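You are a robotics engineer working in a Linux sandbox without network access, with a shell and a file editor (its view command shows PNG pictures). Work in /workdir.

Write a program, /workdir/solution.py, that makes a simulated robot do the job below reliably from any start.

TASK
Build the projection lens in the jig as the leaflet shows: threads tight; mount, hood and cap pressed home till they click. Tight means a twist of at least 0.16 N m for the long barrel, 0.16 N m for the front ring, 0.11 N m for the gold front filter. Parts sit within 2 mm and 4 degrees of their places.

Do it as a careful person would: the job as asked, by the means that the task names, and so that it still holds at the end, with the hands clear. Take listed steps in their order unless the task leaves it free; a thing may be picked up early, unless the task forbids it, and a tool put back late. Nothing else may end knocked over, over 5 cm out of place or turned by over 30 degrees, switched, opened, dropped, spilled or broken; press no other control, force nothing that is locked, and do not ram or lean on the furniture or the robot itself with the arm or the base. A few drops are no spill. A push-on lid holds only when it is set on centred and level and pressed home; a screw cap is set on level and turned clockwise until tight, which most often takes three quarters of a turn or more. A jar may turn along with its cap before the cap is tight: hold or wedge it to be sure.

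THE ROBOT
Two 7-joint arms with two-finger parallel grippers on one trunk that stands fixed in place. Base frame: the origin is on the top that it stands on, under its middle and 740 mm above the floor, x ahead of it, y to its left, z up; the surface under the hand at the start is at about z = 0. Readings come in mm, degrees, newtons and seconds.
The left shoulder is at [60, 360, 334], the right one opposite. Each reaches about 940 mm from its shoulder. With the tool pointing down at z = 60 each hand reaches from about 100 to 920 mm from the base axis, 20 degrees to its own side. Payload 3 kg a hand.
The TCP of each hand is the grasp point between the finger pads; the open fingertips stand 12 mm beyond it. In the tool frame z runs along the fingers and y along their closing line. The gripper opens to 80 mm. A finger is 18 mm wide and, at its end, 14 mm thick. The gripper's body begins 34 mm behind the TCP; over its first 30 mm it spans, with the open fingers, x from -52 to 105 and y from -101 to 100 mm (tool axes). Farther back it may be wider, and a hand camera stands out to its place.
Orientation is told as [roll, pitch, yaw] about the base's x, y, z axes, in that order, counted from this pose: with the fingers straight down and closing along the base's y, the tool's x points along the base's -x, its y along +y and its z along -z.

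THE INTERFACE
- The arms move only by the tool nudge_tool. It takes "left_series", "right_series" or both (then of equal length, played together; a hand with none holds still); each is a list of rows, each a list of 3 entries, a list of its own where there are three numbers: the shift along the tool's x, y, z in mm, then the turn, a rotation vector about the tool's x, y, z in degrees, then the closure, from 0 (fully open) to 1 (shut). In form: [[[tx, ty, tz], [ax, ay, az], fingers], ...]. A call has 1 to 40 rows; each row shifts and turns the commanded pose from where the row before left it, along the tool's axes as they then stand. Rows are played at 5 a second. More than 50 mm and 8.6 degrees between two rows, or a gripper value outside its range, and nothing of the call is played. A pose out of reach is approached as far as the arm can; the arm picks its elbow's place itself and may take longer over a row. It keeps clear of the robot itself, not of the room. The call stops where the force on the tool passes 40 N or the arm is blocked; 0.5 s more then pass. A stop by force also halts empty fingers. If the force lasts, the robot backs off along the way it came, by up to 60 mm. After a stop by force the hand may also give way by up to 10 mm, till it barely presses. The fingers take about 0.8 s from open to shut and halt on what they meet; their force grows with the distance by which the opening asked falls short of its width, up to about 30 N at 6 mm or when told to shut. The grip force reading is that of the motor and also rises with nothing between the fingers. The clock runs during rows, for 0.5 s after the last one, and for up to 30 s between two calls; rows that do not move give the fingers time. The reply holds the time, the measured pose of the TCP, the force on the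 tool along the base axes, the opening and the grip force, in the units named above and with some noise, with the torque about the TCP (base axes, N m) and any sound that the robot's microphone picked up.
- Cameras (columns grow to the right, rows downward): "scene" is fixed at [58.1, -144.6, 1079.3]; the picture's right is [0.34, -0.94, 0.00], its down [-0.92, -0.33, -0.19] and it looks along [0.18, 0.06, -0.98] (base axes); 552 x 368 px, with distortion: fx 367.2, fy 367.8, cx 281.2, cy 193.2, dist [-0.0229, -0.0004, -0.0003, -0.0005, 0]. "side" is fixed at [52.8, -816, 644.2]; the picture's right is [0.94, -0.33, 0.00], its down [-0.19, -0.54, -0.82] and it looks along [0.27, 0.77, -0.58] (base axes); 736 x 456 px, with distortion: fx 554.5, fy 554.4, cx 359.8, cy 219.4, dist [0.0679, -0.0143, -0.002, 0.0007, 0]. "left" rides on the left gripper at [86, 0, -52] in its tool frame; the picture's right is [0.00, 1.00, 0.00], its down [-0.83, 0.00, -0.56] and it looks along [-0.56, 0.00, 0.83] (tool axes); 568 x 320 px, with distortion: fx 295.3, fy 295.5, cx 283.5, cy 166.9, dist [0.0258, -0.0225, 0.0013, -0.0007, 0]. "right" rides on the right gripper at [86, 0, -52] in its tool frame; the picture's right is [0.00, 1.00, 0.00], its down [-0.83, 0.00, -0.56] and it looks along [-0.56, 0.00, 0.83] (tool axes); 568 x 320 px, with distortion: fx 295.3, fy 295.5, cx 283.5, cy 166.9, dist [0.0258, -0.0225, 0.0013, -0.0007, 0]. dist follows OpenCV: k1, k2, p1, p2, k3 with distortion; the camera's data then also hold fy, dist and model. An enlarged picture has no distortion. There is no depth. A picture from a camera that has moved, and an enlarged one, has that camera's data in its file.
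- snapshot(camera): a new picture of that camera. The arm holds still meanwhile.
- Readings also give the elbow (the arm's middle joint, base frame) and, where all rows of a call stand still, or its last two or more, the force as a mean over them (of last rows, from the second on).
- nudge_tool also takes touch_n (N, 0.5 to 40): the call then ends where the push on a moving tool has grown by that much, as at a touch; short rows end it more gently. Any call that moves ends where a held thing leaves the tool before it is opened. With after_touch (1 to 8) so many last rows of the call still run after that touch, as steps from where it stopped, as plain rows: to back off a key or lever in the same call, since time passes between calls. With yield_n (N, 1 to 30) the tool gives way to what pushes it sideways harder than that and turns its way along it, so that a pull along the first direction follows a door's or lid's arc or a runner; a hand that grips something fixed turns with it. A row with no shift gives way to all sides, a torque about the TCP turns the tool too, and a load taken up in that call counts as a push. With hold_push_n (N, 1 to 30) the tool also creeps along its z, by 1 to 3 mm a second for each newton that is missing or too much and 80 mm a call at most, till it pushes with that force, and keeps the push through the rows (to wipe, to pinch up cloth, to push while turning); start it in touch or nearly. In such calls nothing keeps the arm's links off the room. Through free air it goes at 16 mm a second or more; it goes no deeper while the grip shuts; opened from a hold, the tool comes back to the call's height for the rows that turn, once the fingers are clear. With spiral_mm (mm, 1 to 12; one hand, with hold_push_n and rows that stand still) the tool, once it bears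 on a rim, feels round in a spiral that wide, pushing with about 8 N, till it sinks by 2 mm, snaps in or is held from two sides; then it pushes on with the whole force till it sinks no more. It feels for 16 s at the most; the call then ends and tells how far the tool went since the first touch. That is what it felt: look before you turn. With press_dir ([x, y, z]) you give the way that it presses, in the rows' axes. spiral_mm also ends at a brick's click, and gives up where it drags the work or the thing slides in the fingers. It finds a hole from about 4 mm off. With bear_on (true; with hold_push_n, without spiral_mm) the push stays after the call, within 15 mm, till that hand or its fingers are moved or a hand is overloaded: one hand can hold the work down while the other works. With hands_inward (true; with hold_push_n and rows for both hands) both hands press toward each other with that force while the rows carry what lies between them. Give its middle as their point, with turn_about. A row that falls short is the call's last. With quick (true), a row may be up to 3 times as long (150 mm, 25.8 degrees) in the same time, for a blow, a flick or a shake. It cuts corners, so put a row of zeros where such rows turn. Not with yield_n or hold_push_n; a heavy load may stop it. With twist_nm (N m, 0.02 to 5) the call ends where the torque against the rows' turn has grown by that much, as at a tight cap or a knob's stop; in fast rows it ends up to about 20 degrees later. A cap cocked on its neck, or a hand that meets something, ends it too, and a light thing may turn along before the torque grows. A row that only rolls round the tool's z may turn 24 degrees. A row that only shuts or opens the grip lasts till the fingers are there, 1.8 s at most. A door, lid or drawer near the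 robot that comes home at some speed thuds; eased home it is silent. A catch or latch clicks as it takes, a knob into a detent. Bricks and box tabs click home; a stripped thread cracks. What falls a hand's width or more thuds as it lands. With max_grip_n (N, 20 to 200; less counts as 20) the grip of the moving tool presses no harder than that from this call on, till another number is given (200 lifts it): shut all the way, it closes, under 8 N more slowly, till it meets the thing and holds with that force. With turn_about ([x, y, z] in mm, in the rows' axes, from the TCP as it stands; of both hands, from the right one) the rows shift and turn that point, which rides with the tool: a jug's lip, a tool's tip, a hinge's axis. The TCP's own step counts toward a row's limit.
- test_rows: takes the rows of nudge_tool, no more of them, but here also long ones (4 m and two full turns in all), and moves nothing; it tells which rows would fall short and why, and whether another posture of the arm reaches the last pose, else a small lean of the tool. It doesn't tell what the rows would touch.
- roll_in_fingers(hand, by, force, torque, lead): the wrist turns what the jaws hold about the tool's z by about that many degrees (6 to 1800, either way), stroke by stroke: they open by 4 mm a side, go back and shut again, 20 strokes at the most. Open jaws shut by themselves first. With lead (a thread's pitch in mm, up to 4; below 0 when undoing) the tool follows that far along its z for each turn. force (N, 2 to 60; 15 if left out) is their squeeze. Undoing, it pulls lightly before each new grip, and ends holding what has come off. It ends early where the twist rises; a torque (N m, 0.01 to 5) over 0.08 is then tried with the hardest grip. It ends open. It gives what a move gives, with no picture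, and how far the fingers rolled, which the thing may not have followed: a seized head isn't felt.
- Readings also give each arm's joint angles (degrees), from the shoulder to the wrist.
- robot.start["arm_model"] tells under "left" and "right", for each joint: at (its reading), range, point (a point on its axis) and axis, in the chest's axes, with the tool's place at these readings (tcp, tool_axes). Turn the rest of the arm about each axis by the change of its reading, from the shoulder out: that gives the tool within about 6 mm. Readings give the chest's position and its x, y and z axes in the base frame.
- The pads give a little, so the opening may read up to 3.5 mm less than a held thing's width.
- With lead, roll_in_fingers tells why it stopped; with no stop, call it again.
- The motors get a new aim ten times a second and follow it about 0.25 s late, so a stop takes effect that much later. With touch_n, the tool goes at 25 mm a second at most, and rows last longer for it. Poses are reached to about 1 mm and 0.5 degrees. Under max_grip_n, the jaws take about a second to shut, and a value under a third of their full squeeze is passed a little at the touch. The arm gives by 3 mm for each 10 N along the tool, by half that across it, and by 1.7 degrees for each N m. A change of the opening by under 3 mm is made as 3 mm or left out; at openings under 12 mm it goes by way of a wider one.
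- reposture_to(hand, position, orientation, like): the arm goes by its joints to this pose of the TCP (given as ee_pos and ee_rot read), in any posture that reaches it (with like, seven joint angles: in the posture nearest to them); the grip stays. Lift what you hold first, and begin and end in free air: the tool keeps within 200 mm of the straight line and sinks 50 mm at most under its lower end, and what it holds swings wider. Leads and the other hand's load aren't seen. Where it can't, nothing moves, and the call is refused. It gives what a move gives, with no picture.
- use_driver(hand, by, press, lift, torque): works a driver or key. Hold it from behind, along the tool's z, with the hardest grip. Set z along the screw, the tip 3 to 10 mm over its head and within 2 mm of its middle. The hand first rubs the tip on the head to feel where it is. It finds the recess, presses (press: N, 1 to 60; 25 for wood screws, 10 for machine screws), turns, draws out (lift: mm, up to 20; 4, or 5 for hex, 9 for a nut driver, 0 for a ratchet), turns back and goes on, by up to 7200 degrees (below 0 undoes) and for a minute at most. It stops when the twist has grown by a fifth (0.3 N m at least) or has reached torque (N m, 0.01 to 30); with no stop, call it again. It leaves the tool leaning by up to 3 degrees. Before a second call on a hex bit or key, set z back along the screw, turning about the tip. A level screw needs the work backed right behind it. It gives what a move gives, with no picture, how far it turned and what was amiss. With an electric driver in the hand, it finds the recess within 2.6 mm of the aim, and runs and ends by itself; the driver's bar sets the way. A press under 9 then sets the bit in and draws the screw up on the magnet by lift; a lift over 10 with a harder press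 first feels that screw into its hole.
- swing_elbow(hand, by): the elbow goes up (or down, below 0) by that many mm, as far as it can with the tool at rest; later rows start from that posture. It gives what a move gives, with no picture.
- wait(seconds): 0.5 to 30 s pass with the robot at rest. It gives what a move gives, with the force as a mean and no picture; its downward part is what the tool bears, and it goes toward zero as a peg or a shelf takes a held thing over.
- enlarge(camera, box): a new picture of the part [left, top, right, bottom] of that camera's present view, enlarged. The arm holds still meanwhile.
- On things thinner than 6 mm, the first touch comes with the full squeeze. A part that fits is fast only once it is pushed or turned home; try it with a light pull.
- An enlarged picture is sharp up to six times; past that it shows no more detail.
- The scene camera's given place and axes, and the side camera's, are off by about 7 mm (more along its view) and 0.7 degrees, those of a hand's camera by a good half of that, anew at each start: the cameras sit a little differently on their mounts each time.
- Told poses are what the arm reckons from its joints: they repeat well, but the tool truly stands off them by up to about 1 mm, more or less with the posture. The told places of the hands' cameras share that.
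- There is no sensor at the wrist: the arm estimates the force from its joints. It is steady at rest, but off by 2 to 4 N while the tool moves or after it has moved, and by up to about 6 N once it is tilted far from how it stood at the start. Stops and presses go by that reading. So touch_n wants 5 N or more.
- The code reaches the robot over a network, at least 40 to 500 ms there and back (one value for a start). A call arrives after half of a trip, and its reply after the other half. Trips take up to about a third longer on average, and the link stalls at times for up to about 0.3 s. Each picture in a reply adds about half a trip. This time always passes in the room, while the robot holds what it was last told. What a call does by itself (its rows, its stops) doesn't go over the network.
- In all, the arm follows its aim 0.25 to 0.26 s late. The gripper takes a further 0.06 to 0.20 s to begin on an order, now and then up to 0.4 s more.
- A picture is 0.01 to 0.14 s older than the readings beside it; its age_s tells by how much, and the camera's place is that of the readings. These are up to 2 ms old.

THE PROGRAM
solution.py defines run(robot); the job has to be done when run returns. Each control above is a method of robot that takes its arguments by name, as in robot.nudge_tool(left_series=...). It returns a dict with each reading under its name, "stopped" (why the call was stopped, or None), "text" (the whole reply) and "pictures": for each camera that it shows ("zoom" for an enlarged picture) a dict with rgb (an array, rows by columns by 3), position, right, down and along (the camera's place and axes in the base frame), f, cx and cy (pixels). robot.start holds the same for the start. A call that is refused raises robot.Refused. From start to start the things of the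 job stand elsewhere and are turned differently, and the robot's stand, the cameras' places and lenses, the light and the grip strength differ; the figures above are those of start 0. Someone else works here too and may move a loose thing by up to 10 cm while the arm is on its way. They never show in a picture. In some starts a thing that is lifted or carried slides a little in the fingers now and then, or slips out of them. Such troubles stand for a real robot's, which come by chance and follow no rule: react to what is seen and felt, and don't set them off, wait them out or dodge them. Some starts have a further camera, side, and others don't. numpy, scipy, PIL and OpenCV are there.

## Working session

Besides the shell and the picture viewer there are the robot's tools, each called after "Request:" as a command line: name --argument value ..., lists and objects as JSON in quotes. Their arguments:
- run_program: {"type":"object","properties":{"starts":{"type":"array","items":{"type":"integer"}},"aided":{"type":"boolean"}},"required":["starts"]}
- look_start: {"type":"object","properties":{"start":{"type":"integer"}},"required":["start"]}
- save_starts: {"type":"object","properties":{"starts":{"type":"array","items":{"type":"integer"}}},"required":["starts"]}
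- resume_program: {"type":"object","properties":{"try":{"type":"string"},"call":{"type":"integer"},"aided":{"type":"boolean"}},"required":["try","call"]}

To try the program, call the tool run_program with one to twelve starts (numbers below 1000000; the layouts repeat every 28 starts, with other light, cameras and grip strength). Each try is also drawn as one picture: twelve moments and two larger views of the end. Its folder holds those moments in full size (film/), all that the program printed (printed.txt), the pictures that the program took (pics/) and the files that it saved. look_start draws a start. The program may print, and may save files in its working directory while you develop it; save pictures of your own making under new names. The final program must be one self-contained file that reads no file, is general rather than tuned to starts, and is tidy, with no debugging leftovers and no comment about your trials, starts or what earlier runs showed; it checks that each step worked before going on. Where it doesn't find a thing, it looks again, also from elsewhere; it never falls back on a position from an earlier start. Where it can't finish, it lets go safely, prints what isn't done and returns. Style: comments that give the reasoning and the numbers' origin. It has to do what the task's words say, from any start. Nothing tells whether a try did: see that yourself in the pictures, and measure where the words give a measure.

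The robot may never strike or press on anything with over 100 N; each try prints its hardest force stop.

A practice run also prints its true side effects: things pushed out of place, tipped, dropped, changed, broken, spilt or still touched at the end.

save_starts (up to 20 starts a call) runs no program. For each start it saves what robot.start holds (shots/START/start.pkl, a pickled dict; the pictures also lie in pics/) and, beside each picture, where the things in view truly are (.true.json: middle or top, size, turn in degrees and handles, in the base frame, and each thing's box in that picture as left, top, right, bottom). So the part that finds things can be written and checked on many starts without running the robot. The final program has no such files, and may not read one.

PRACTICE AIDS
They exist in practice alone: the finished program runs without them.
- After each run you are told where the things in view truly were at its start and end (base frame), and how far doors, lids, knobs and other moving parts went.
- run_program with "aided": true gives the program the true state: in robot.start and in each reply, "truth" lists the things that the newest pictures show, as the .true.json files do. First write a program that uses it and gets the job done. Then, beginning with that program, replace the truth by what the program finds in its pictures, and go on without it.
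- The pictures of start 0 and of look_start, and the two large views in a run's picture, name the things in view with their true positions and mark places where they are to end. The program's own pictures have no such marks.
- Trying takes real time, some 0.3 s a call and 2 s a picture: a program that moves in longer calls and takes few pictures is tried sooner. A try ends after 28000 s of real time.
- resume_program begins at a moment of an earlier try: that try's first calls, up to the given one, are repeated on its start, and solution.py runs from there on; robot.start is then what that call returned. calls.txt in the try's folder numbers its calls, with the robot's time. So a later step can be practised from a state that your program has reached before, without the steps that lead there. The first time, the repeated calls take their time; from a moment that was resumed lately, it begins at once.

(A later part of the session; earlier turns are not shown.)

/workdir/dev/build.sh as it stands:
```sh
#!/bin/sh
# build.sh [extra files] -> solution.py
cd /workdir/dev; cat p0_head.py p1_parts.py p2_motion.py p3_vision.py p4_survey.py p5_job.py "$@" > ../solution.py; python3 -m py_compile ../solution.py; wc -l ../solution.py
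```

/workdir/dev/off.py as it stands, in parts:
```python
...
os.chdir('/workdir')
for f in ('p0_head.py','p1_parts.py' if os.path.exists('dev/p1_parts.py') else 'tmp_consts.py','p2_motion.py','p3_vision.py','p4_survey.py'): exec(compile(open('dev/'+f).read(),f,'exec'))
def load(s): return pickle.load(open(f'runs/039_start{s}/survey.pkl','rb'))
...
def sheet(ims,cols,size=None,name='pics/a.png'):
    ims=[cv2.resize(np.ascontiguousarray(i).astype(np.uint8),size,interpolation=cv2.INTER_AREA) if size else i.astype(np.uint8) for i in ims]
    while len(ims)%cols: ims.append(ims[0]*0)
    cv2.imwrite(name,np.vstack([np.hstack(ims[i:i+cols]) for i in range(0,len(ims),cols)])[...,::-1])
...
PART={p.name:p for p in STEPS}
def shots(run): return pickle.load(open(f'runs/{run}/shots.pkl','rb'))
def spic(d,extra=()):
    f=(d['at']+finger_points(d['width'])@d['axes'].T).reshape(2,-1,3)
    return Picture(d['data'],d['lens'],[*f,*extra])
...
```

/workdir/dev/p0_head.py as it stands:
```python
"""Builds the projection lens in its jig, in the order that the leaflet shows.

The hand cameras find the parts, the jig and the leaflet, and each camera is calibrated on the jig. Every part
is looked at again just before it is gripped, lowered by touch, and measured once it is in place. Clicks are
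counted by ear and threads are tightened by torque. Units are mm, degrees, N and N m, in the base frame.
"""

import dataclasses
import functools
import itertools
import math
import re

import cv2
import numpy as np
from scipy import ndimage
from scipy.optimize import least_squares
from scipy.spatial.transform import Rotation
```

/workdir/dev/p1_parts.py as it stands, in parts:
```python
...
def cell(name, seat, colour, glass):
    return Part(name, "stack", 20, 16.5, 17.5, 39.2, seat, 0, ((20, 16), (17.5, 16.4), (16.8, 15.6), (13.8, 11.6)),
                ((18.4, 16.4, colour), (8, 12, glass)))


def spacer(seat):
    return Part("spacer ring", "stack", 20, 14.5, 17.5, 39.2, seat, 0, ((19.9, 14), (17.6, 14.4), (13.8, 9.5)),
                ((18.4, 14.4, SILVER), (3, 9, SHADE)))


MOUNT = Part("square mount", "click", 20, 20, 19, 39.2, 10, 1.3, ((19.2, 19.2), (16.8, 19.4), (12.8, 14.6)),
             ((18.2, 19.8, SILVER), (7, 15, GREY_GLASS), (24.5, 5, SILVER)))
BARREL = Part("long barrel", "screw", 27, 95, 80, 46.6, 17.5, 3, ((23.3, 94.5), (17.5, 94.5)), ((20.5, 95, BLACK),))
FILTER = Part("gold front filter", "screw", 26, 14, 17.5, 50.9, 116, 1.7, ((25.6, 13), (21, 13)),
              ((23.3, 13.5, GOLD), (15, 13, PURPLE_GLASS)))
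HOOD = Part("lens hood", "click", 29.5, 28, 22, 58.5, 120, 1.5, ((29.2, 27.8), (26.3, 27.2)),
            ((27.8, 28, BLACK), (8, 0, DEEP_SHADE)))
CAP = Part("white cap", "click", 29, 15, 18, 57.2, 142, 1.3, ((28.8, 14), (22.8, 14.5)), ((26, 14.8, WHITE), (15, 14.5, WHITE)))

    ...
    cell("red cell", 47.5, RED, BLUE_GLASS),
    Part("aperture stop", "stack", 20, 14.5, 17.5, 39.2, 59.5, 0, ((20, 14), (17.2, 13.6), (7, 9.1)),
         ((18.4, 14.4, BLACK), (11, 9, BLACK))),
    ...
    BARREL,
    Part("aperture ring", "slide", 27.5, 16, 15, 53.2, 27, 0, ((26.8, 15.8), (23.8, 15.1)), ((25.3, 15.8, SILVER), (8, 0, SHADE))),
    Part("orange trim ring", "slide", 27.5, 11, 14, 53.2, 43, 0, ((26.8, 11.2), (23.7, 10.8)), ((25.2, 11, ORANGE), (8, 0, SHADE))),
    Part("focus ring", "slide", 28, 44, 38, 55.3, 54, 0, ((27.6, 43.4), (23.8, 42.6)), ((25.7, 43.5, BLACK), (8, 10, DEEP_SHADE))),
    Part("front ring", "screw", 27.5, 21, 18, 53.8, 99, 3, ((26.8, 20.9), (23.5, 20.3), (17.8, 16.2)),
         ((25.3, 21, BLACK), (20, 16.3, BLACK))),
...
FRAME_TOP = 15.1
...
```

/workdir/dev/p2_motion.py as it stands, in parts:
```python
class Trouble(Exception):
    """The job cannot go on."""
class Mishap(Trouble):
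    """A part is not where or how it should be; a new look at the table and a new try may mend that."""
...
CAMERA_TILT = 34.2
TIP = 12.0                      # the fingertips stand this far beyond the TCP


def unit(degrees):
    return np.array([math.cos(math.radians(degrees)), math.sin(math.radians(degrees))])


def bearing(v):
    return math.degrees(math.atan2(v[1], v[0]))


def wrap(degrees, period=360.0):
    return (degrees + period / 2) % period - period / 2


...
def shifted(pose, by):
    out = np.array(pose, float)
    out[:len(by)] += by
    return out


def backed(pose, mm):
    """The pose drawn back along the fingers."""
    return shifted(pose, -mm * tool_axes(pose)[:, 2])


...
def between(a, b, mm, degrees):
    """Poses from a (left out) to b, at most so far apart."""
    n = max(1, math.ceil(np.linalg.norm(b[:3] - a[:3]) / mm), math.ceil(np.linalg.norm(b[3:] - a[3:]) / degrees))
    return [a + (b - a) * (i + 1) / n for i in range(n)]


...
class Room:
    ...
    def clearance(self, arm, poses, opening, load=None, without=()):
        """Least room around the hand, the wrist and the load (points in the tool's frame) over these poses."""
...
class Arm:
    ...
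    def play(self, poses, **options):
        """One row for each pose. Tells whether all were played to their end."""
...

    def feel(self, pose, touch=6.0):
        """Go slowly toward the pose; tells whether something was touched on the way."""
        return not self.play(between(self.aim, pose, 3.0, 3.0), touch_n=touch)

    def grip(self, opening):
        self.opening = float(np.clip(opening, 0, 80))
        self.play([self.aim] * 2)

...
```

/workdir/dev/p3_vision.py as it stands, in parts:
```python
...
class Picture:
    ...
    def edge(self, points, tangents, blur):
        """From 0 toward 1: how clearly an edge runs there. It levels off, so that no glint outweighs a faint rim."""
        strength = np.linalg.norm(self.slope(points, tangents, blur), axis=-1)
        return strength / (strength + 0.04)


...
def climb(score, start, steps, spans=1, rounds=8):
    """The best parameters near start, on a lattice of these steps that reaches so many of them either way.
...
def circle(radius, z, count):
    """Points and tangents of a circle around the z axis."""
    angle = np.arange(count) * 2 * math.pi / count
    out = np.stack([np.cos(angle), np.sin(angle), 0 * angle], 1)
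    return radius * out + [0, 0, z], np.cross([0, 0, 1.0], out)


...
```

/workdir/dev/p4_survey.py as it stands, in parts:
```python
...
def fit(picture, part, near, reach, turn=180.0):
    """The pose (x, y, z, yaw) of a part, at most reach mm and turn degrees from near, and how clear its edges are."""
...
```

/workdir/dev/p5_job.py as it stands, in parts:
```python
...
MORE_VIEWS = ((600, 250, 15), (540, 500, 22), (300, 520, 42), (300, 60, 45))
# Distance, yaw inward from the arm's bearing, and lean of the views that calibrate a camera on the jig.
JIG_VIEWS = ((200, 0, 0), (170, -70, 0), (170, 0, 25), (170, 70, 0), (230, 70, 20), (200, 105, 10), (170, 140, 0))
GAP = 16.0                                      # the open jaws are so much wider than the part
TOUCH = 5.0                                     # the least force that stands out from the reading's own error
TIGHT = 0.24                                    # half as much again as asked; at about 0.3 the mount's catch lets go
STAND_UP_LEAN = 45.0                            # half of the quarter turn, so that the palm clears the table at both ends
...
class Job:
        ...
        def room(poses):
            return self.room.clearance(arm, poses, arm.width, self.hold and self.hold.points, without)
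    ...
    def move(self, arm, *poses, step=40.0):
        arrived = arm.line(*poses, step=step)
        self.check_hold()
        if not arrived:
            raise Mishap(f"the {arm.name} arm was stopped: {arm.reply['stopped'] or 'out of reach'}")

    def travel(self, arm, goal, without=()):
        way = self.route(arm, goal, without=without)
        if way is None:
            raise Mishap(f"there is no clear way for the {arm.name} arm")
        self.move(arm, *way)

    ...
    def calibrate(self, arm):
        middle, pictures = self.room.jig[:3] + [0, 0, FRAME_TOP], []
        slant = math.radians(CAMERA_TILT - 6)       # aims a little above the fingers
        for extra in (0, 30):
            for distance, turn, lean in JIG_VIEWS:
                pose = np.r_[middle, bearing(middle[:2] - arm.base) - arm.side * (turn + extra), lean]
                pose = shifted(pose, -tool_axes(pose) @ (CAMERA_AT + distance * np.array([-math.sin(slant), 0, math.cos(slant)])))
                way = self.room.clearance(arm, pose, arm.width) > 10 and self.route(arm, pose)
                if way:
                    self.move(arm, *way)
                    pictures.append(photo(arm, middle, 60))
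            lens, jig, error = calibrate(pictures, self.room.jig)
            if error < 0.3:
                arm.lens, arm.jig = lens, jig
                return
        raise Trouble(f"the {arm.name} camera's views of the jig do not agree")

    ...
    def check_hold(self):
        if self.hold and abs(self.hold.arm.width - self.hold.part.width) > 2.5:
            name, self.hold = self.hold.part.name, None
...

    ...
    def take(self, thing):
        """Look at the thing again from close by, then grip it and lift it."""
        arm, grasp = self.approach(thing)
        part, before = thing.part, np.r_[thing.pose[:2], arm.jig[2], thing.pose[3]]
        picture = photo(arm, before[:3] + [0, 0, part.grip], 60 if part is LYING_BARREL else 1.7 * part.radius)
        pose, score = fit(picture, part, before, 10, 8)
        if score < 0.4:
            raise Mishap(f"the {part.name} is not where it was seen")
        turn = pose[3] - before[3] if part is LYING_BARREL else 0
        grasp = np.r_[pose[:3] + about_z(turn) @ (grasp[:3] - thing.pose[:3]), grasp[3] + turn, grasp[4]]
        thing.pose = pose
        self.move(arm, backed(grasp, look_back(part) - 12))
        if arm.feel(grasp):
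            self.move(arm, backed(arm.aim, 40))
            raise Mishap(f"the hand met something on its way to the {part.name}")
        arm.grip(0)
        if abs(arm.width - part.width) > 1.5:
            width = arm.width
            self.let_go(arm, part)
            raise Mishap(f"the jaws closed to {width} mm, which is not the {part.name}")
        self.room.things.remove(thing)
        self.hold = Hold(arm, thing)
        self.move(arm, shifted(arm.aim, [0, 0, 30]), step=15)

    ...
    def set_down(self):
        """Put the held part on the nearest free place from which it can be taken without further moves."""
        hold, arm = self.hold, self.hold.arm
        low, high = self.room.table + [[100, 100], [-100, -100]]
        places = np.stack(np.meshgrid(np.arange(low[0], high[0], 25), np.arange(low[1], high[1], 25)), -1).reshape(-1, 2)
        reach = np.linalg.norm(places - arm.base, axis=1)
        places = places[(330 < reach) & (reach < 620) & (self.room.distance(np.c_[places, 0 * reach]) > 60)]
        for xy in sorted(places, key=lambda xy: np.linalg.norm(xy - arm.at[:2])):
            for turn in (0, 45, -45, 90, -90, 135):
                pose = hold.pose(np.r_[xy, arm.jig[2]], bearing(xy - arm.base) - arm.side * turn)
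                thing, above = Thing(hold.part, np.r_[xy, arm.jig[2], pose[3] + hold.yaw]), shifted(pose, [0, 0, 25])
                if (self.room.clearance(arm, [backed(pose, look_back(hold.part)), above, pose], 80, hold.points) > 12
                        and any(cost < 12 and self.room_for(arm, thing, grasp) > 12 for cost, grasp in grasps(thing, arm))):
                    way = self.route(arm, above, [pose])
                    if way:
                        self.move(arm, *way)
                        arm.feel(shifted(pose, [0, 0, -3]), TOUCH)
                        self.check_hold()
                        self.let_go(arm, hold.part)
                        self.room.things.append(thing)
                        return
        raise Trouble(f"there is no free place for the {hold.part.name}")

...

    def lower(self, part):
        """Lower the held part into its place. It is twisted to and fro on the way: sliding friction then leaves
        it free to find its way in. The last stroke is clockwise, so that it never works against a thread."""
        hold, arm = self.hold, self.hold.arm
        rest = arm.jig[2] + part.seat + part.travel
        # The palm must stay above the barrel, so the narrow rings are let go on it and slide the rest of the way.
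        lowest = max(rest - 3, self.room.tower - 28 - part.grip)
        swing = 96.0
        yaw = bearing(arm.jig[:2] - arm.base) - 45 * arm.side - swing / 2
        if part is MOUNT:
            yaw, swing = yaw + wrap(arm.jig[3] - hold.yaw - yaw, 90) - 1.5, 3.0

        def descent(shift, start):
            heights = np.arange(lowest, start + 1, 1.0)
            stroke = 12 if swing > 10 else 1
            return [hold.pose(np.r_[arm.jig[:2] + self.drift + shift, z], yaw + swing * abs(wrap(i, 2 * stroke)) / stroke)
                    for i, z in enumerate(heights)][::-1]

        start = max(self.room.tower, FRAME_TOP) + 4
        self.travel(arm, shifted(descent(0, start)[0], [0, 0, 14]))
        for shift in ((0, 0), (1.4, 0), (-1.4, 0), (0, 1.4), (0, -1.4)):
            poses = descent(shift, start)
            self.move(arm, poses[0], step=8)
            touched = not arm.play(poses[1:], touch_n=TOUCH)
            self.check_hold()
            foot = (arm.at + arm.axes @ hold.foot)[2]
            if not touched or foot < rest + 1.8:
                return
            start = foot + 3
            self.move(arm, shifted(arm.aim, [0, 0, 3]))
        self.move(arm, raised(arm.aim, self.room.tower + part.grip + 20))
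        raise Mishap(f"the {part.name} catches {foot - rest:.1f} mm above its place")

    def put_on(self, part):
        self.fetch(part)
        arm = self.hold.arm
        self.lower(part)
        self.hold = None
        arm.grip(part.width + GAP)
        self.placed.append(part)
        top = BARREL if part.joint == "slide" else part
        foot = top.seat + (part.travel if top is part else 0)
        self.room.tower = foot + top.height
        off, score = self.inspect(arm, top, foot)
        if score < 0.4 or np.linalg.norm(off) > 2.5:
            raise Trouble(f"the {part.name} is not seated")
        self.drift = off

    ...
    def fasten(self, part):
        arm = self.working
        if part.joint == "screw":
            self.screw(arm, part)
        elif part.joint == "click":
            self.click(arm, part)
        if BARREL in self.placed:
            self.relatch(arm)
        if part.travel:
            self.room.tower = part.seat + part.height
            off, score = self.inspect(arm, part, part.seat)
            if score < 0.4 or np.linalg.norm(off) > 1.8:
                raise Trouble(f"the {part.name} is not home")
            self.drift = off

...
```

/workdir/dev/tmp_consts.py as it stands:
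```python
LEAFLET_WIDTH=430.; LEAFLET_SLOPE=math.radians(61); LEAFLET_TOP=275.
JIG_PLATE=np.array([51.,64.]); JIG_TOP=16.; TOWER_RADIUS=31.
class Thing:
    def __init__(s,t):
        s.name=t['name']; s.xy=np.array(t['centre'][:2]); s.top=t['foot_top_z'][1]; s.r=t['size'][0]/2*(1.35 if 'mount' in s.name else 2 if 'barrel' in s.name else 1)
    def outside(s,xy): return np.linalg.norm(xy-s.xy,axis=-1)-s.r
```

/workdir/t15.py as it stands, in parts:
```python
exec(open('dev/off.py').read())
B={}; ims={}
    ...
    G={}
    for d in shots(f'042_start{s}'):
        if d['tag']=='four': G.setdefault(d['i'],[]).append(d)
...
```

View /workdir/pics/a.png

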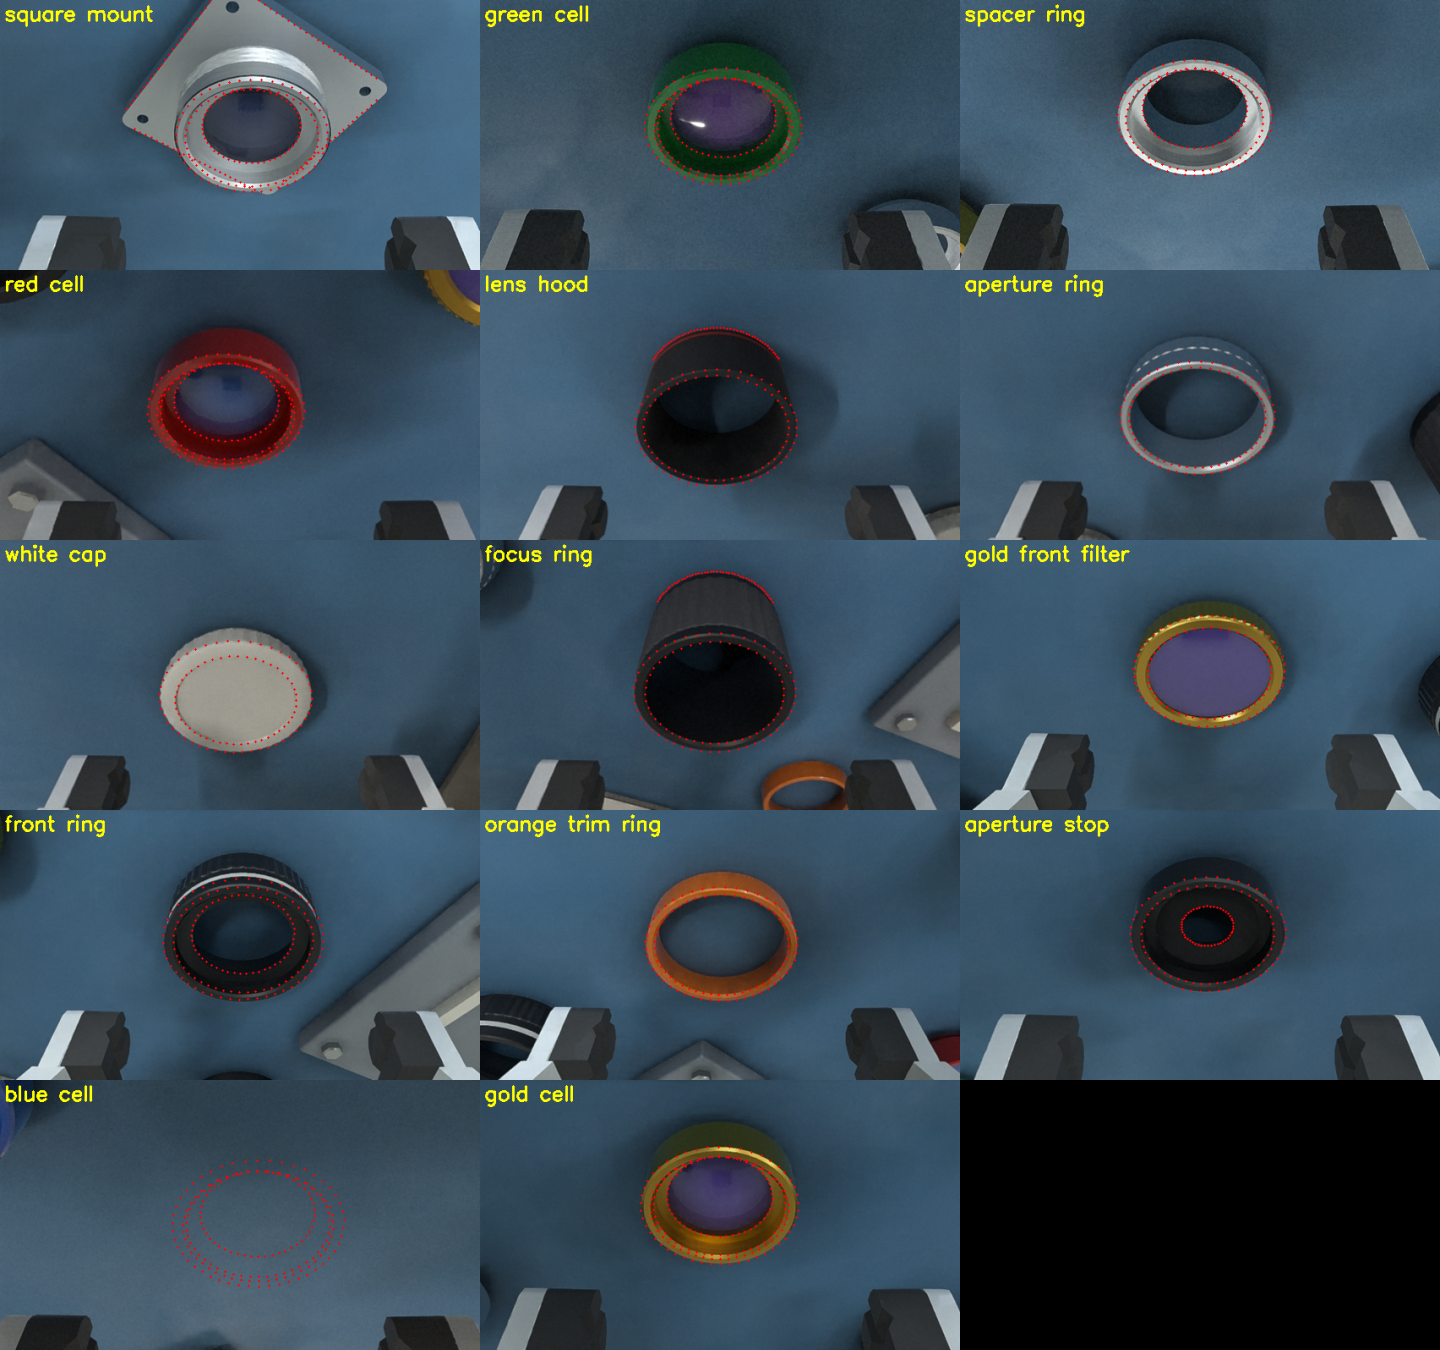

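```bash
cd /workdir; cat > t16.py <<'E'
exec(open('dev/off.py').read())
D={}
for s in (111,113,114,115):
    G={}
    for d in shots(f'042_start{s}'):
        if d['tag']=='four': G.setdefault(d['i'],[]).append(d)
    rec=[]
    for i,ds in G.items():
        part=PART[ds[0]['part']]; P=[spic(d) for d in ds]
        F=[fit(p,part,np.r_[d['pose'][:2],d['jig'][2],d['pose'][3]],10,8) for p,d in zip(P,ds)]
        if min(f[1] for f in F)<.4: continue
        m=np.mean([f[0] for f in F],0); b=np.mean([(f[0][:3]-m[:3])@d['axes'] for f,d in zip(F,ds)],0)
        rec.append((part,ds,P,m,b))
    for h in ('left','right'):
        bs=[b for part,ds,P,m,b in rec if ds[0]['arm']==h and (part.joint=='stack' or part in (HOOD,FILTER) or part.name=='aperture ring')]
        for part,ds,P,m,b in rec:
            if ds[0]['arm']==h and bs:
                for d,p in zip(ds,P): D.setdefault('cell' if 'cell' in part.name else part.name,[]).append((part,p,m+np.r_[d['axes']@np.mean(bs,0),0],d))
for n,v in D.items():
    part=v[0][0]; out=[]
    for r,z in part.rims:
        def sc(X):
            return np.array([np.mean([p.edge(circle(x[0],x[1],48)[0]+m[:3],circle(1,0,48)[1],1.0).mean() for _,p,m,d in v]) for x in X])
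        s0=sc([(r,z)])[0]; x,s1=climb(sc,np.array([r,z],float),(.2,.2),4,rounds=1); x,s1=climb(sc,x,(.1,.1),1)
        out.append((round(x[0],1),round(x[1],1))); print('   ',n,(r,z),'%.2f'%s0,'->',x.round(1),'%.2f'%s1)
E
python3 t16.py; cat > t17.py <<'E'
exec(open('dev/off.py').read())
ims=[]
for d in shots('041_start112'):
    if d['tag']=='hover': ims.append(d['data']['rgb'])
sheet(ims[:6],3,(480,270))
E
python3 t17.py
```

```text
    square mount (19.2, 19.2) 0.80 -> [19.3 19.2] 0.81
    square mount (16.8, 19.4) 0.62 -> [16.6 19.2] 0.67
    square mount (12.8, 14.6) 0.88 -> [12.7 15. ] 0.91
    cell (20, 16) 0.77 -> [19.8 15.9] 0.79
    cell (17.5, 16.4) 0.70 -> [16.6 15.7] 0.80
    cell (16.8, 15.6) 0.78 -> [16.6 15.7] 0.80
    cell (13.8, 11.6) 0.78 -> [13.8 11.6] 0.78
    spacer ring (19.9, 14) 0.86 -> [19.8 13.9] 0.88
    spacer ring (17.6, 14.4) 0.68 -> [16.6 13.8] 0.72
    spacer ring (13.8, 9.5) 0.90 -> [13.7  9.6] 0.90
    lens hood (29.2, 27.8) 0.75 -> [29.  27.5] 0.77
    lens hood (26.3, 27.2) 0.75 -> [26.1 27.1] 0.77
    front ring (26.8, 20.9) 0.66 -> [26.7 20.1] 0.79
    front ring (23.5, 20.3) 0.65 -> [23.2 19.7] 0.73
    front ring (17.8, 16.2) 0.66 -> [17.6 15.6] 0.74
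    aperture ring (26.8, 15.8) 0.86 -> [26.8 15.6] 0.87
    aperture ring (23.8, 15.1) 0.87 -> [23.6 14.9] 0.89
    white cap (28.8, 14) 0.81 -> [28.6 14.2] 0.82
    white cap (22.8, 14.5) 0.43 -> [23. 15.] 0.48
    focus ring (27.6, 43.4) 0.78 -> [27.4 43.5] 0.80
    focus ring (23.8, 42.6) 0.86 -> [23.7 42.9] 0.88
    gold front filter (25.6, 13) 0.84 -> [25.6 13.2] 0.84
    gold front filter (21, 13) 0.85 -> [20.9 12.9] 0.85
    orange trim ring (26.8, 11.2) 0.79 -> [26.9 10.5] 0.84
    orange trim ring (23.7, 10.8) 0.73 -> [23.7  9.9] 0.85
    aperture stop (20, 14) 0.74 -> [19.8 13.7] 0.79
    aperture stop (17.2, 13.6) 0.66 -> [16.8 13.4] 0.79
    aperture stop (7, 9.1) 0.74 -> [6.8 8.5] 0.78
```

View /workdir/pics/a.png

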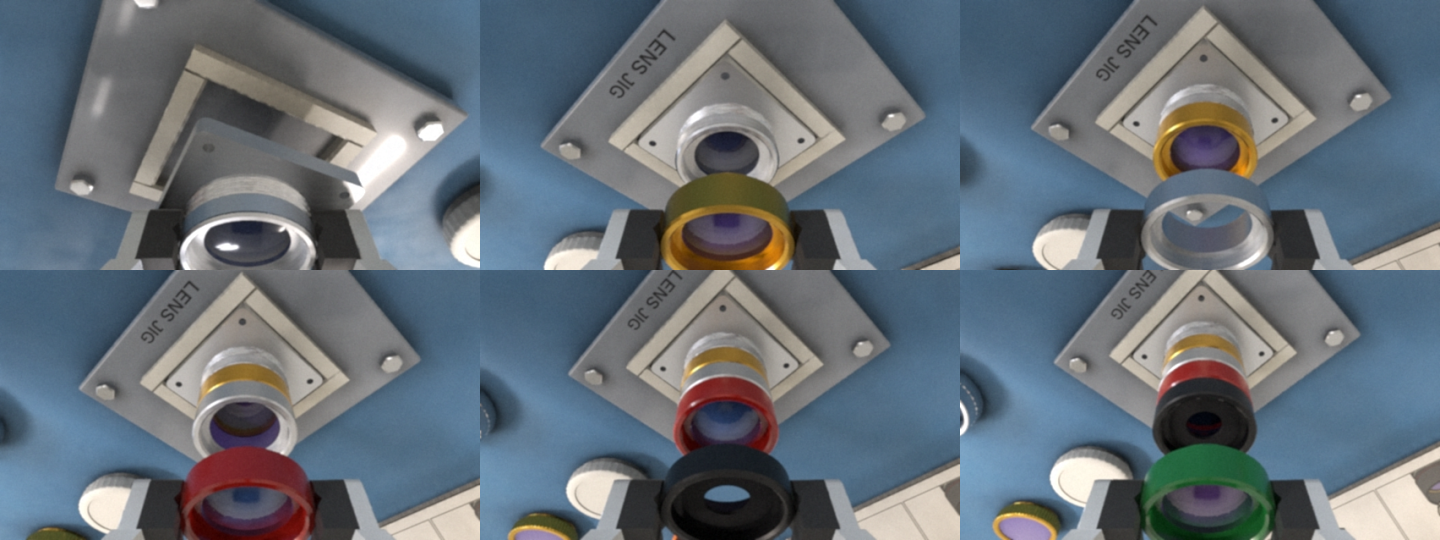

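```bash
cd /workdir; python3 - <<'E'
s=open('dev/p1_parts.py').read()
for a,b in (("((20, 16), (17.5, 16.4), (16.8, 15.6), (13.8, 11.6))","((19.9, 15.9), (16.7, 15.7), (13.8, 11.6))"),
 ("((19.9, 14), (17.6, 14.4), (13.8, 9.5))","((19.9, 13.9), (16.7, 13.8), (13.7, 9.6))"),
 ("((19.2, 19.2), (16.8, 19.4), (12.8, 14.6))","((19.3, 19.4), (16.7, 19.4), (12.7, 15.1))"),
 ("((25.6, 13), (21, 13))","((25.6, 13.2), (20.9, 12.9))"),
 ("((29.2, 27.8), (26.3, 27.2))","((29.1, 27.6), (26.2, 27.2))"),
 ("((28.8, 14), (22.8, 14.5))","((28.6, 14.3), (23, 15))"),
 ("((20, 14), (17.2, 13.6), (7, 9.1))","((19.9, 13.8), (16.8, 13.5), (6.9, 8.6))"),
 ("((26.8, 15.8), (23.8, 15.1))","((26.8, 15.6), (23.7, 15))"),
 ("((26.8, 11.2), (23.7, 10.8))","((26.9, 10.5), (23.7, 10))"),
 ("((27.6, 43.4), (23.8, 42.6))","((27.4, 43.6), (23.7, 43))"),
 ("((26.8, 20.9), (23.5, 20.3), (17.8, 16.2))","((26.7, 20.1), (23.2, 19.7), (17.6, 15.6))")):
    assert a in s,a; s=s.replace(a,b)
open('dev/p1_parts.py','w').write(s)

s=open('dev/p2_motion.py').read()
a=s.index('    def feel('); b=s.index('    def grip(')
s=s[:a]+'''    def feel(self, pose, step):
        """Go toward the pose, step mm a row; tells whether something was touched on the way."""
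        return not self.play(between(self.aim, pose, step, 3.0), touch_n=TOUCH)

'''+s[b:]
s=s.replace('''TIP = 12.0                      # the fingertips stand this far beyond the TCP
''','''TIP = 12.0                      # the fingertips stand this far beyond the TCP
TOUCH = 5.0                     # the least force that stands out from the reading's own error
''')
open('dev/p2_motion.py','w').write(s)

s=open('dev/p5_job.py').read()
s=s.replace('''TOUCH = 5.0                                     # the least force that stands out from the reading's own error
''','')
s=s.replace('''# Distance, yaw inward from the arm's bearing, and lean of the views that calibrate a camera on the jig.
JIG_VIEWS = ((200, 0, 0), (170, -70, 0), (170, 0, 25), (170, 70, 0), (230, 70, 20), (200, 105, 10), (170, 140, 0))
''','''# Distance from the TCP, yaw inward from the arm's bearing, and lean of the views that calibrate a camera on the jig.
JIG_VIEWS = ((150, -45, 0), (62, -90, 0), (62, 0, 0), (120, 0, 25), (62, 90, 0), (120, 110, 25), (150, 135, 0), (62, 180, 0))
''')
a=s.index("        slant = math.radians(CAMERA_TILT - 6)"); b=s.index("                way = self.room.clearance(arm, pose")
s=s[:a]+'''        for extra in (0, -25):
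            for distance, turn, lean in JIG_VIEWS:
                pose = backed(np.r_[middle, bearing(middle[:2] - arm.base) - arm.side * (turn + extra), lean], distance)
'''+s[b:]
s=s.replace("if arm.feel(grasp):","if arm.feel(grasp, 2.5):")
s=s.replace("arm.feel(shifted(pose, [0, 0, -3]), TOUCH)","""if not arm.feel(shifted(pose, [0, 0, 7]), 2.0):
                            arm.feel(shifted(pose, [0, 0, -3]), 1.0)""")
a=s.index("    def lower(self, part):"); b=s.index("    def put_on(")
s=s[:a]+'''    def lower(self, part):
        """Lower the held part into its place. It is twisted to and fro on the way: sliding friction then leaves
        it free to find its way in. The last stroke is clockwise, so that it never works against a thread."""
        hold, arm = self.hold, self.hold.arm
        rest, top = arm.jig[2] + part.seat + part.travel, arm.jig[2] + max(self.room.tower, FRAME_TOP)
        # The palm must stay above the barrel, so the narrow rings are let go on it and slide the rest of the way.
        lowest = max(rest - 3, top - 28 - part.grip)
        yaw, swing, stroke = bearing(arm.jig[:2] - arm.base) - 45 * arm.side - 48, 96, 12
        if part is MOUNT:
            yaw, swing, stroke = yaw + wrap(arm.jig[3] - hold.yaw - yaw, 90) - 1.5, 3, 1

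        def descent(xy, start):
            return [hold.pose(np.r_[xy, z], yaw + swing * abs(wrap(i, 2 * stroke)) / stroke)
                    for i, z in enumerate(np.arange(lowest, start + 0.5))][::-1]

        # The cells have about 0.7 mm of play in each other; using some of it keeps the stack from leaning.
        pull = 0.5 / max(0.5, np.linalg.norm(self.drift)) if part.joint == "stack" or part is BARREL else 0
        xy = middle = arm.jig[:2] + (1 - pull) * self.drift
        start, reached, others = top + 4, math.inf, [1.8 * unit(angle) for angle in (0, 180, 90, 270)]
        self.travel(arm, shifted(descent(xy, start)[0], [0, 0, 14]))
        while True:
            poses = descent(xy, start)
            self.move(arm, poses[0], step=8)
            touched = not arm.play(poses[1:], touch_n=TOUCH)
            self.check_hold()
            foot = arm.at + arm.axes @ hold.foot
            if not touched or foot[2] < rest + 1.5:
                return
            if foot[2] < reached - 0.3:         # a chamfer has steered the hand toward the hole; go on from there
                xy, start, reached = foot[:2], foot[2], foot[2]
            elif others:
                self.move(arm, shifted(arm.aim, [0, 0, 3]))
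                xy, start = middle + others.pop(), foot[2] + 3
            else:
                self.move(arm, hold.pose(np.r_[foot[:2], top + 18], arm.aim[3]), step=5)
                raise Mishap(f"the {part.name} catches {foot[2] - rest:.1f} mm above its place")

'''+s[b:]
s=s.replace('''        if score < 0.4 or np.linalg.norm(off) > 2.5:
            raise Trouble(f"the {part.name} is not seated")
        self.drift = off''','''        if score < 0.4 or np.linalg.norm(off - self.drift) > 2.5:
            raise Trouble(f"the {part.name} is not seated")
        self.drift = off * (part is not MOUNT)''')
s=s.replace('''            if score < 0.4 or np.linalg.norm(off) > 1.8:
                raise Trouble(f"the {part.name} is not home")
            self.drift = off''','''            if score < 0.4 or np.linalg.norm(off) > 2.5:
                raise Trouble(f"the {part.name} is not home")
            self.drift = off * (part is not MOUNT)''')
open('dev/p5_job.py','w').write(s)
E
python3 t15.py | cut -c1-150; dev/build.sh tail.py
```

```text
square mount      111l [ 0.  -0.4] sd0.1 s0.72 | 114r [-0.2 -0.1] sd0.3 s0.70 | 115r [-0.1 -0.2] sd0.2 s0.68
green cell        111l [ 0.2 -0.3] sd0.1 s0.74 | 114l [ 0.4 -0.4] sd0.2 s0.71 | 115l [-0.2 -0. ] sd0.2 s0.74
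spacer ring       111l [ 0.1 -0.2] sd0.2 s0.83 | 111l [ 0.1 -0.3] sd0.1 s0.82 | 113l [-0.2  0.4] sd0.1 s0.82 | 114l [ 0.3 -0.6] sd0.1 s0.82 | 115l [-0
red cell          111l [ 0.2 -0.1] sd0.2 s0.81 | 113l [-0.2  0.3] sd0.1 s0.81 | 114r [ 0.1 -0.1] sd0.1 s0.79
lens hood         111l [-0.  -0.2] sd0.1 s0.77 | 113r [-0.   0.3] sd0.0 s0.78 | 114r [-0.1 -0.1] sd0.2 s0.74
aperture ring     111r [-0.4 -0.2] sd0.1 s0.88 | 113l [0.1 0.3] sd0.1 s0.89 | 114r [ 0.3 -0.1] sd0.2 s0.87
white cap         111r [-0.1 -0.2] sd0.1 s0.63 | 114r [ 0.2 -0.1] sd0.2 s0.63
focus ring        111r [-0.5 -0.1] sd0.1 s0.82 | 113r [-0.4  0.3] sd0.1 s0.78 | 114r [-0.2 -0.2] sd0.2 s0.77
gold front filter 111r [-0.2 -0.3] sd0.1 s0.83 | 115r [ 0.1 -0.2] sd0.1 s0.85
front ring        111l [ 0.2 -0.2] sd0.1 s0.75 | 113l [-0.   0.2] sd0.1 s0.76 | 114r [ 0.2 -0. ] sd0.2 s0.72 | 115r [ 0.1 -0.1] sd0.1 s0.73
orange trim ring  111r [-0.4 -0.2] sd0.1 s0.84 | 113r [0.1 0.5] sd0.1 s0.86 | 115r [ 0.1 -0.2] sd0.1 s0.84
aperture stop     113r [0.1 0.4] sd0.1 s0.79 | 115r [ 0.2 -0.1] sd0.2 s0.79
blue cell         113r [-0.1  0.4] sd0.1 s0.74 | 114l [-7.9  1.6] sd3.6 s0.14
gold cell         113r [-0.   0.4] sd0.1 s0.86 | 114r [ 0.1 -0.1] sd0.1 s0.83 | 115r [ 0.1 -0.1] sd0.1 s0.84
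1293 ../solution.py
```

Request:
run_program --starts '[110,111,112,114]' --aided true

```text
start 110: the program ran to its end; ended at 601 s after 488 calls; force stops 0; side effects: none; picture: runs/043_start110/film.png
truly, at the start (base frame, mm): gold lens cell middle [100.0, -7.0, 8.0], turned -11.0 degrees; spacer ring middle [217.0, 245.0, 7.0], turned -36.0 degrees; red lens cell middle [310.0, 254.0, 8.0], turned -121.0 degrees; aperture stop middle [450.0, -6.0, 7.0], turned 102.0 degrees; green lens cell middle [443.0, 69.0, 8.0], turned -25.0 degrees; spacer ring middle [337.0, 111.0, 7.0], turned -104.0 degrees; blue lens cell middle [239.0, 125.0, 8.0], turned -131.0 degrees; aperture ring middle [211.0, 32.0, 8.0], turned 78.0 degrees; orange trim ring middle [233.0, -231.0, 6.0], turned 132.0 degrees; ribbed focus ring middle [521.0, -236.0, 22.0], turned -39.0 degrees; square lens mount middle [124.0, 128.0, 10.0], turned -35.0 degrees; long barrel middle [474.0, -419.0, 25.0], turned -5.0 degrees; front ring middle [138.0, -88.0, 10.0], turned -126.0 degrees; gold front filter middle [288.0, -148.0, 7.0], turned 96.0 degrees; lens hood middle [405.0, -210.0, 14.0], turned -25.0 degrees; white lens cap middle [312.0, -380.0, 8.0], turned -173.0 degrees
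truly, at the end (base frame, mm): gold lens cell middle [340.0, -20.0, 34.0], turned -68.0 degrees; spacer ring middle [340.0, -20.0, 88.0], turned -84.0 degrees; red lens cell middle [340.0, -20.0, 56.0], turned -162.0 degrees; aperture stop middle [340.0, -20.0, 66.0], turned 171.0 degrees; green lens cell middle [340.0, -20.0, 77.0], turned 46.0 degrees; spacer ring middle [340.0, -20.0, 45.0], turned -167.0 degrees; blue lens cell middle [340.0, -20.0, 99.0], turned -171.0 degrees; aperture ring middle [211.0, 32.0, 8.0], turned 78.0 degrees; orange trim ring middle [233.0, -231.0, 6.0], turned 132.0 degrees; ribbed focus ring middle [521.0, -236.0, 22.0], turned -39.0 degrees; square lens mount middle [340.0, -20.0, 20.0], turned -179.0 degrees; long barrel middle [340.0, -20.0, 65.0], turned -143.0 degrees; front ring middle [138.0, -88.0, 10.0], turned -126.0 degrees; gold front filter middle [288.0, -148.0, 7.0], turned 96.0 degrees; lens hood middle [405.0, -210.0, 14.0], turned -25.0 degrees; white lens cap middle [312.0, -380.0, 8.0], turned -173.0 degrees
Stopped: the long barrel does not come tight.
Not done: long barrel, aperture ring, orange trim ring, focus ring, front ring, gold front filter, lens hood, white cap.
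calls 488 time 601.5

start 111: the program ran to its end; ended at 475 s after 428 calls; force stops 0; side effects: none; picture: runs/043_start111/film.png
truly, at the start (base frame, mm): gold lens cell middle [518.0, 2.0, 8.0], turned 148.0 degrees; spacer ring middle [334.0, 205.0, 7.0], turned -98.0 degrees; red lens cell middle [503.0, 224.0, 8.0], turned -52.0 degrees; aperture stop middle [265.0, 73.0, 7.0], turned -126.0 degrees; green lens cell middle [403.0, 356.0, 8.0], turned 143.0 degrees; spacer ring middle [500.0, 354.0, 7.0], turned 47.0 degrees; blue lens cell middle [227.0, 203.0, 8.0], turned -119.0 degrees; aperture ring middle [360.0, -54.0, 8.0], turned 51.0 degrees; orange trim ring middle [398.0, -252.0, 6.0], turned -35.0 degrees; ribbed focus ring middle [515.0, -120.0, 22.0], turned 18.0 degrees; square lens mount middle [552.0, 455.0, 10.0], turned 112.0 degrees; long barrel middle [494.0, -265.0, 25.0], turned -81.0 degrees; front ring middle [287.0, -244.0, 10.0], turned 22.0 degrees; gold front filter middle [343.0, -159.0, 7.0], turned -68.0 degrees; lens hood middle [507.0, 138.0, 14.0], turned -167.0 degrees; white lens cap middle [270.0, -72.0, 8.0], turned -81.0 degrees
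truly, at the end (base frame, mm): gold lens cell middle [390.0, 80.0, 34.0], turned 46.0 degrees; spacer ring middle [390.0, 80.0, 45.0], turned -134.0 degrees; red lens cell middle [390.0, 80.0, 56.0], turned -131.0 degrees; aperture stop middle [390.0, 80.0, 67.0], turned -86.0 degrees; green lens cell middle [390.0, 79.0, 77.0], turned 130.0 degrees; spacer ring middle [390.0, 80.0, 88.0], turned 22.0 degrees; blue lens cell middle [390.0, 79.0, 99.0], turned -136.0 degrees; aperture ring middle [360.0, -54.0, 8.0], turned 51.0 degrees; orange trim ring middle [398.0, -252.0, 6.0], turned -35.0 degrees; ribbed focus ring middle [515.0, -120.0, 22.0], turned 18.0 degrees; square lens mount middle [390.0, 80.0, 20.0], turned 0.0 degrees; long barrel middle [390.0, 80.0, 68.0], turned -160.0 degrees; front ring middle [287.0, -244.0, 10.0], turned 22.0 degrees; gold front filter middle [343.0, -159.0, 7.0], turned -68.0 degrees; lens hood middle [507.0, 138.0, 14.0], turned -167.0 degrees; white lens cap middle [270.0, -72.0, 8.0], turned -81.0 degrees
the spacer ring is not where it was seen; looking again
Stopped: the long barrel is not seated.
Not done: long barrel, aperture ring, orange trim ring, focus ring, front ring, gold front filter, lens hood, white cap.
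calls 428 time 475.0

start 112: the program ran to its end; ended at 905 s after 1486 calls; force stops 0; side effects: none; picture: runs/043_start112/film.png
truly, at the start (base frame, mm): gold lens cell middle [562.0, 285.0, 8.0], turned -54.0 degrees; spacer ring middle [241.0, 339.0, 7.0], turned -113.0 degrees; red lens cell middle [257.0, 126.0, 8.0], turned 122.0 degrees; aperture stop middle [426.0, 222.0, 7.0], turned 176.0 degrees; green lens cell middle [423.0, 120.0, 8.0], turned 1.0 degrees; spacer ring middle [449.0, 333.0, 7.0], turned -62.0 degrees; blue lens cell middle [501.0, 208.0, 8.0], turned -94.0 degrees; aperture ring middle [294.0, -163.0, 8.0], turned 2.0 degrees; orange trim ring middle [501.0, -157.0, 6.0], turned 3.0 degrees; ribbed focus ring middle [381.0, -413.0, 22.0], turned 17.0 degrees; square lens mount middle [336.0, 267.0, 10.0], turned 5.0 degrees; long barrel middle [129.0, -74.0, 25.0], turned 36.0 degrees; front ring middle [185.0, -275.0, 10.0], turned 172.0 degrees; gold front filter middle [402.0, -247.0, 7.0], turned -144.0 degrees; lens hood middle [617.0, -376.0, 14.0], turned 122.0 degrees; white lens cap middle [407.0, -155.0, 8.0], turned -84.0 degrees
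truly, at the end (base frame, mm): gold lens cell middle [390.0, -20.0, 34.0], turned -118.0 degrees; spacer ring middle [173.0, 247.0, 7.0], turned -115.0 degrees; red lens cell middle [391.0, -20.0, 56.0], turned 83.0 degrees; aperture stop middle [392.0, -20.0, 67.0], turned 101.0 degrees; green lens cell middle [392.0, -20.0, 78.0], turned -50.0 degrees; spacer ring middle [391.0, -20.0, 45.0], turned -134.0 degrees; blue lens cell middle [501.0, 208.0, 8.0], turned -94.0 degrees; aperture ring middle [294.0, -163.0, 8.0], turned 2.0 degrees; orange trim ring middle [501.0, -157.0, 6.0], turned 3.0 degrees; ribbed focus ring middle [381.0, -413.0, 22.0], turned 17.0 degrees; square lens mount middle [390.0, -20.0, 20.0], turned -90.0 degrees; long barrel middle [129.0, -74.0, 25.0], turned 36.0 degrees; front ring middle [185.0, -275.0, 10.0], turned 172.0 degrees; gold front filter middle [402.0, -247.0, 7.0], turned -144.0 degrees; lens hood middle [617.0, -376.0, 14.0], turned 122.0 degrees; white lens cap middle [407.0, -155.0, 8.0], turned -84.0 degrees
the hand met something on its way to the green cell; looking again
the hand met something on its way to the spacer ring; looking again
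Stopped: the right arm was stopped: out of reach.
Stopped: the right arm was stopped: out of reach.
Not done: spacer ring, blue cell, long barrel, aperture ring, orange trim ring, focus ring, front ring, gold front filter, lens hood, white cap.
calls 1486 time 904.5

start 114: the program ran to its end; ended at 648 s after 724 calls; force stops 0; side effects: none; picture: runs/043_start114/film.png
truly, at the start (base frame, mm): gold lens cell middle [334.0, 260.0, 8.0], turned 49.0 degrees; spacer ring middle [300.0, 43.0, 7.0], turned -113.0 degrees; red lens cell middle [272.0, -70.0, 8.0], turned 149.0 degrees; aperture stop middle [251.0, 298.0, 7.0], turned 6.0 degrees; green lens cell middle [320.0, 173.0, 8.0], turned 71.0 degrees; spacer ring middle [467.0, 265.0, 7.0], turned -29.0 degrees; blue lens cell middle [490.0, 97.0, 8.0], turned 140.0 degrees; aperture ring middle [440.0, -295.0, 8.0], turned 68.0 degrees; orange trim ring middle [516.0, -76.0, 6.0], turned -52.0 degrees; ribbed focus ring middle [433.0, -179.0, 22.0], turned 81.0 degrees; square lens mount middle [242.0, 124.0, 10.0], turned -159.0 degrees; long barrel middle [224.0, -256.0, 25.0], turned -50.0 degrees; front ring middle [277.0, -150.0, 10.0], turned 73.0 degrees; gold front filter middle [188.0, -72.0, 7.0], turned 124.0 degrees; lens hood middle [421.0, -456.0, 14.0], turned -10.0 degrees; white lens cap middle [564.0, -344.0, 8.0], turned -102.0 degrees
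truly, at the end (base frame, mm): gold lens cell middle [390.0, -20.0, 34.0], turned -136.0 degrees; spacer ring middle [389.0, -20.0, 45.0], turned 164.0 degrees; red lens cell middle [389.0, -20.0, 56.0], turned 138.0 degrees; aperture stop middle [389.0, -20.0, 66.0], turned -57.0 degrees; green lens cell middle [389.0, -20.0, 77.0], turned 13.0 degrees; spacer ring middle [389.0, -20.0, 88.0], turned -99.0 degrees; blue lens cell middle [389.0, -20.0, 99.0], turned 45.0 degrees; aperture ring middle [440.0, -295.0, 8.0], turned 68.0 degrees; orange trim ring middle [516.0, -76.0, 6.0], turned -52.0 degrees; ribbed focus ring middle [433.0, -179.0, 22.0], turned 81.0 degrees; square lens mount middle [390.0, -20.0, 20.0], turned 90.0 degrees; long barrel middle [390.0, -20.0, 68.0], turned -109.0 degrees; front ring middle [277.0, -150.0, 10.0], turned 73.0 degrees; gold front filter middle [188.0, -72.0, 7.0], turned 124.0 degrees; lens hood middle [421.0, -456.0, 14.0], turned -10.0 degrees; white lens cap middle [564.0, -344.0, 8.0], turned -102.0 degrees
the hand met something on its way to the square mount; looking again
the hand met something on its way to the square mount; looking again
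the gold cell is not where it was seen; looking again
Stopped: the long barrel is not seated.
Not done: long barrel, aperture ring, orange trim ring, focus ring, front ring, gold front filter, lens hood, white cap.
calls 724 time 648.3
```

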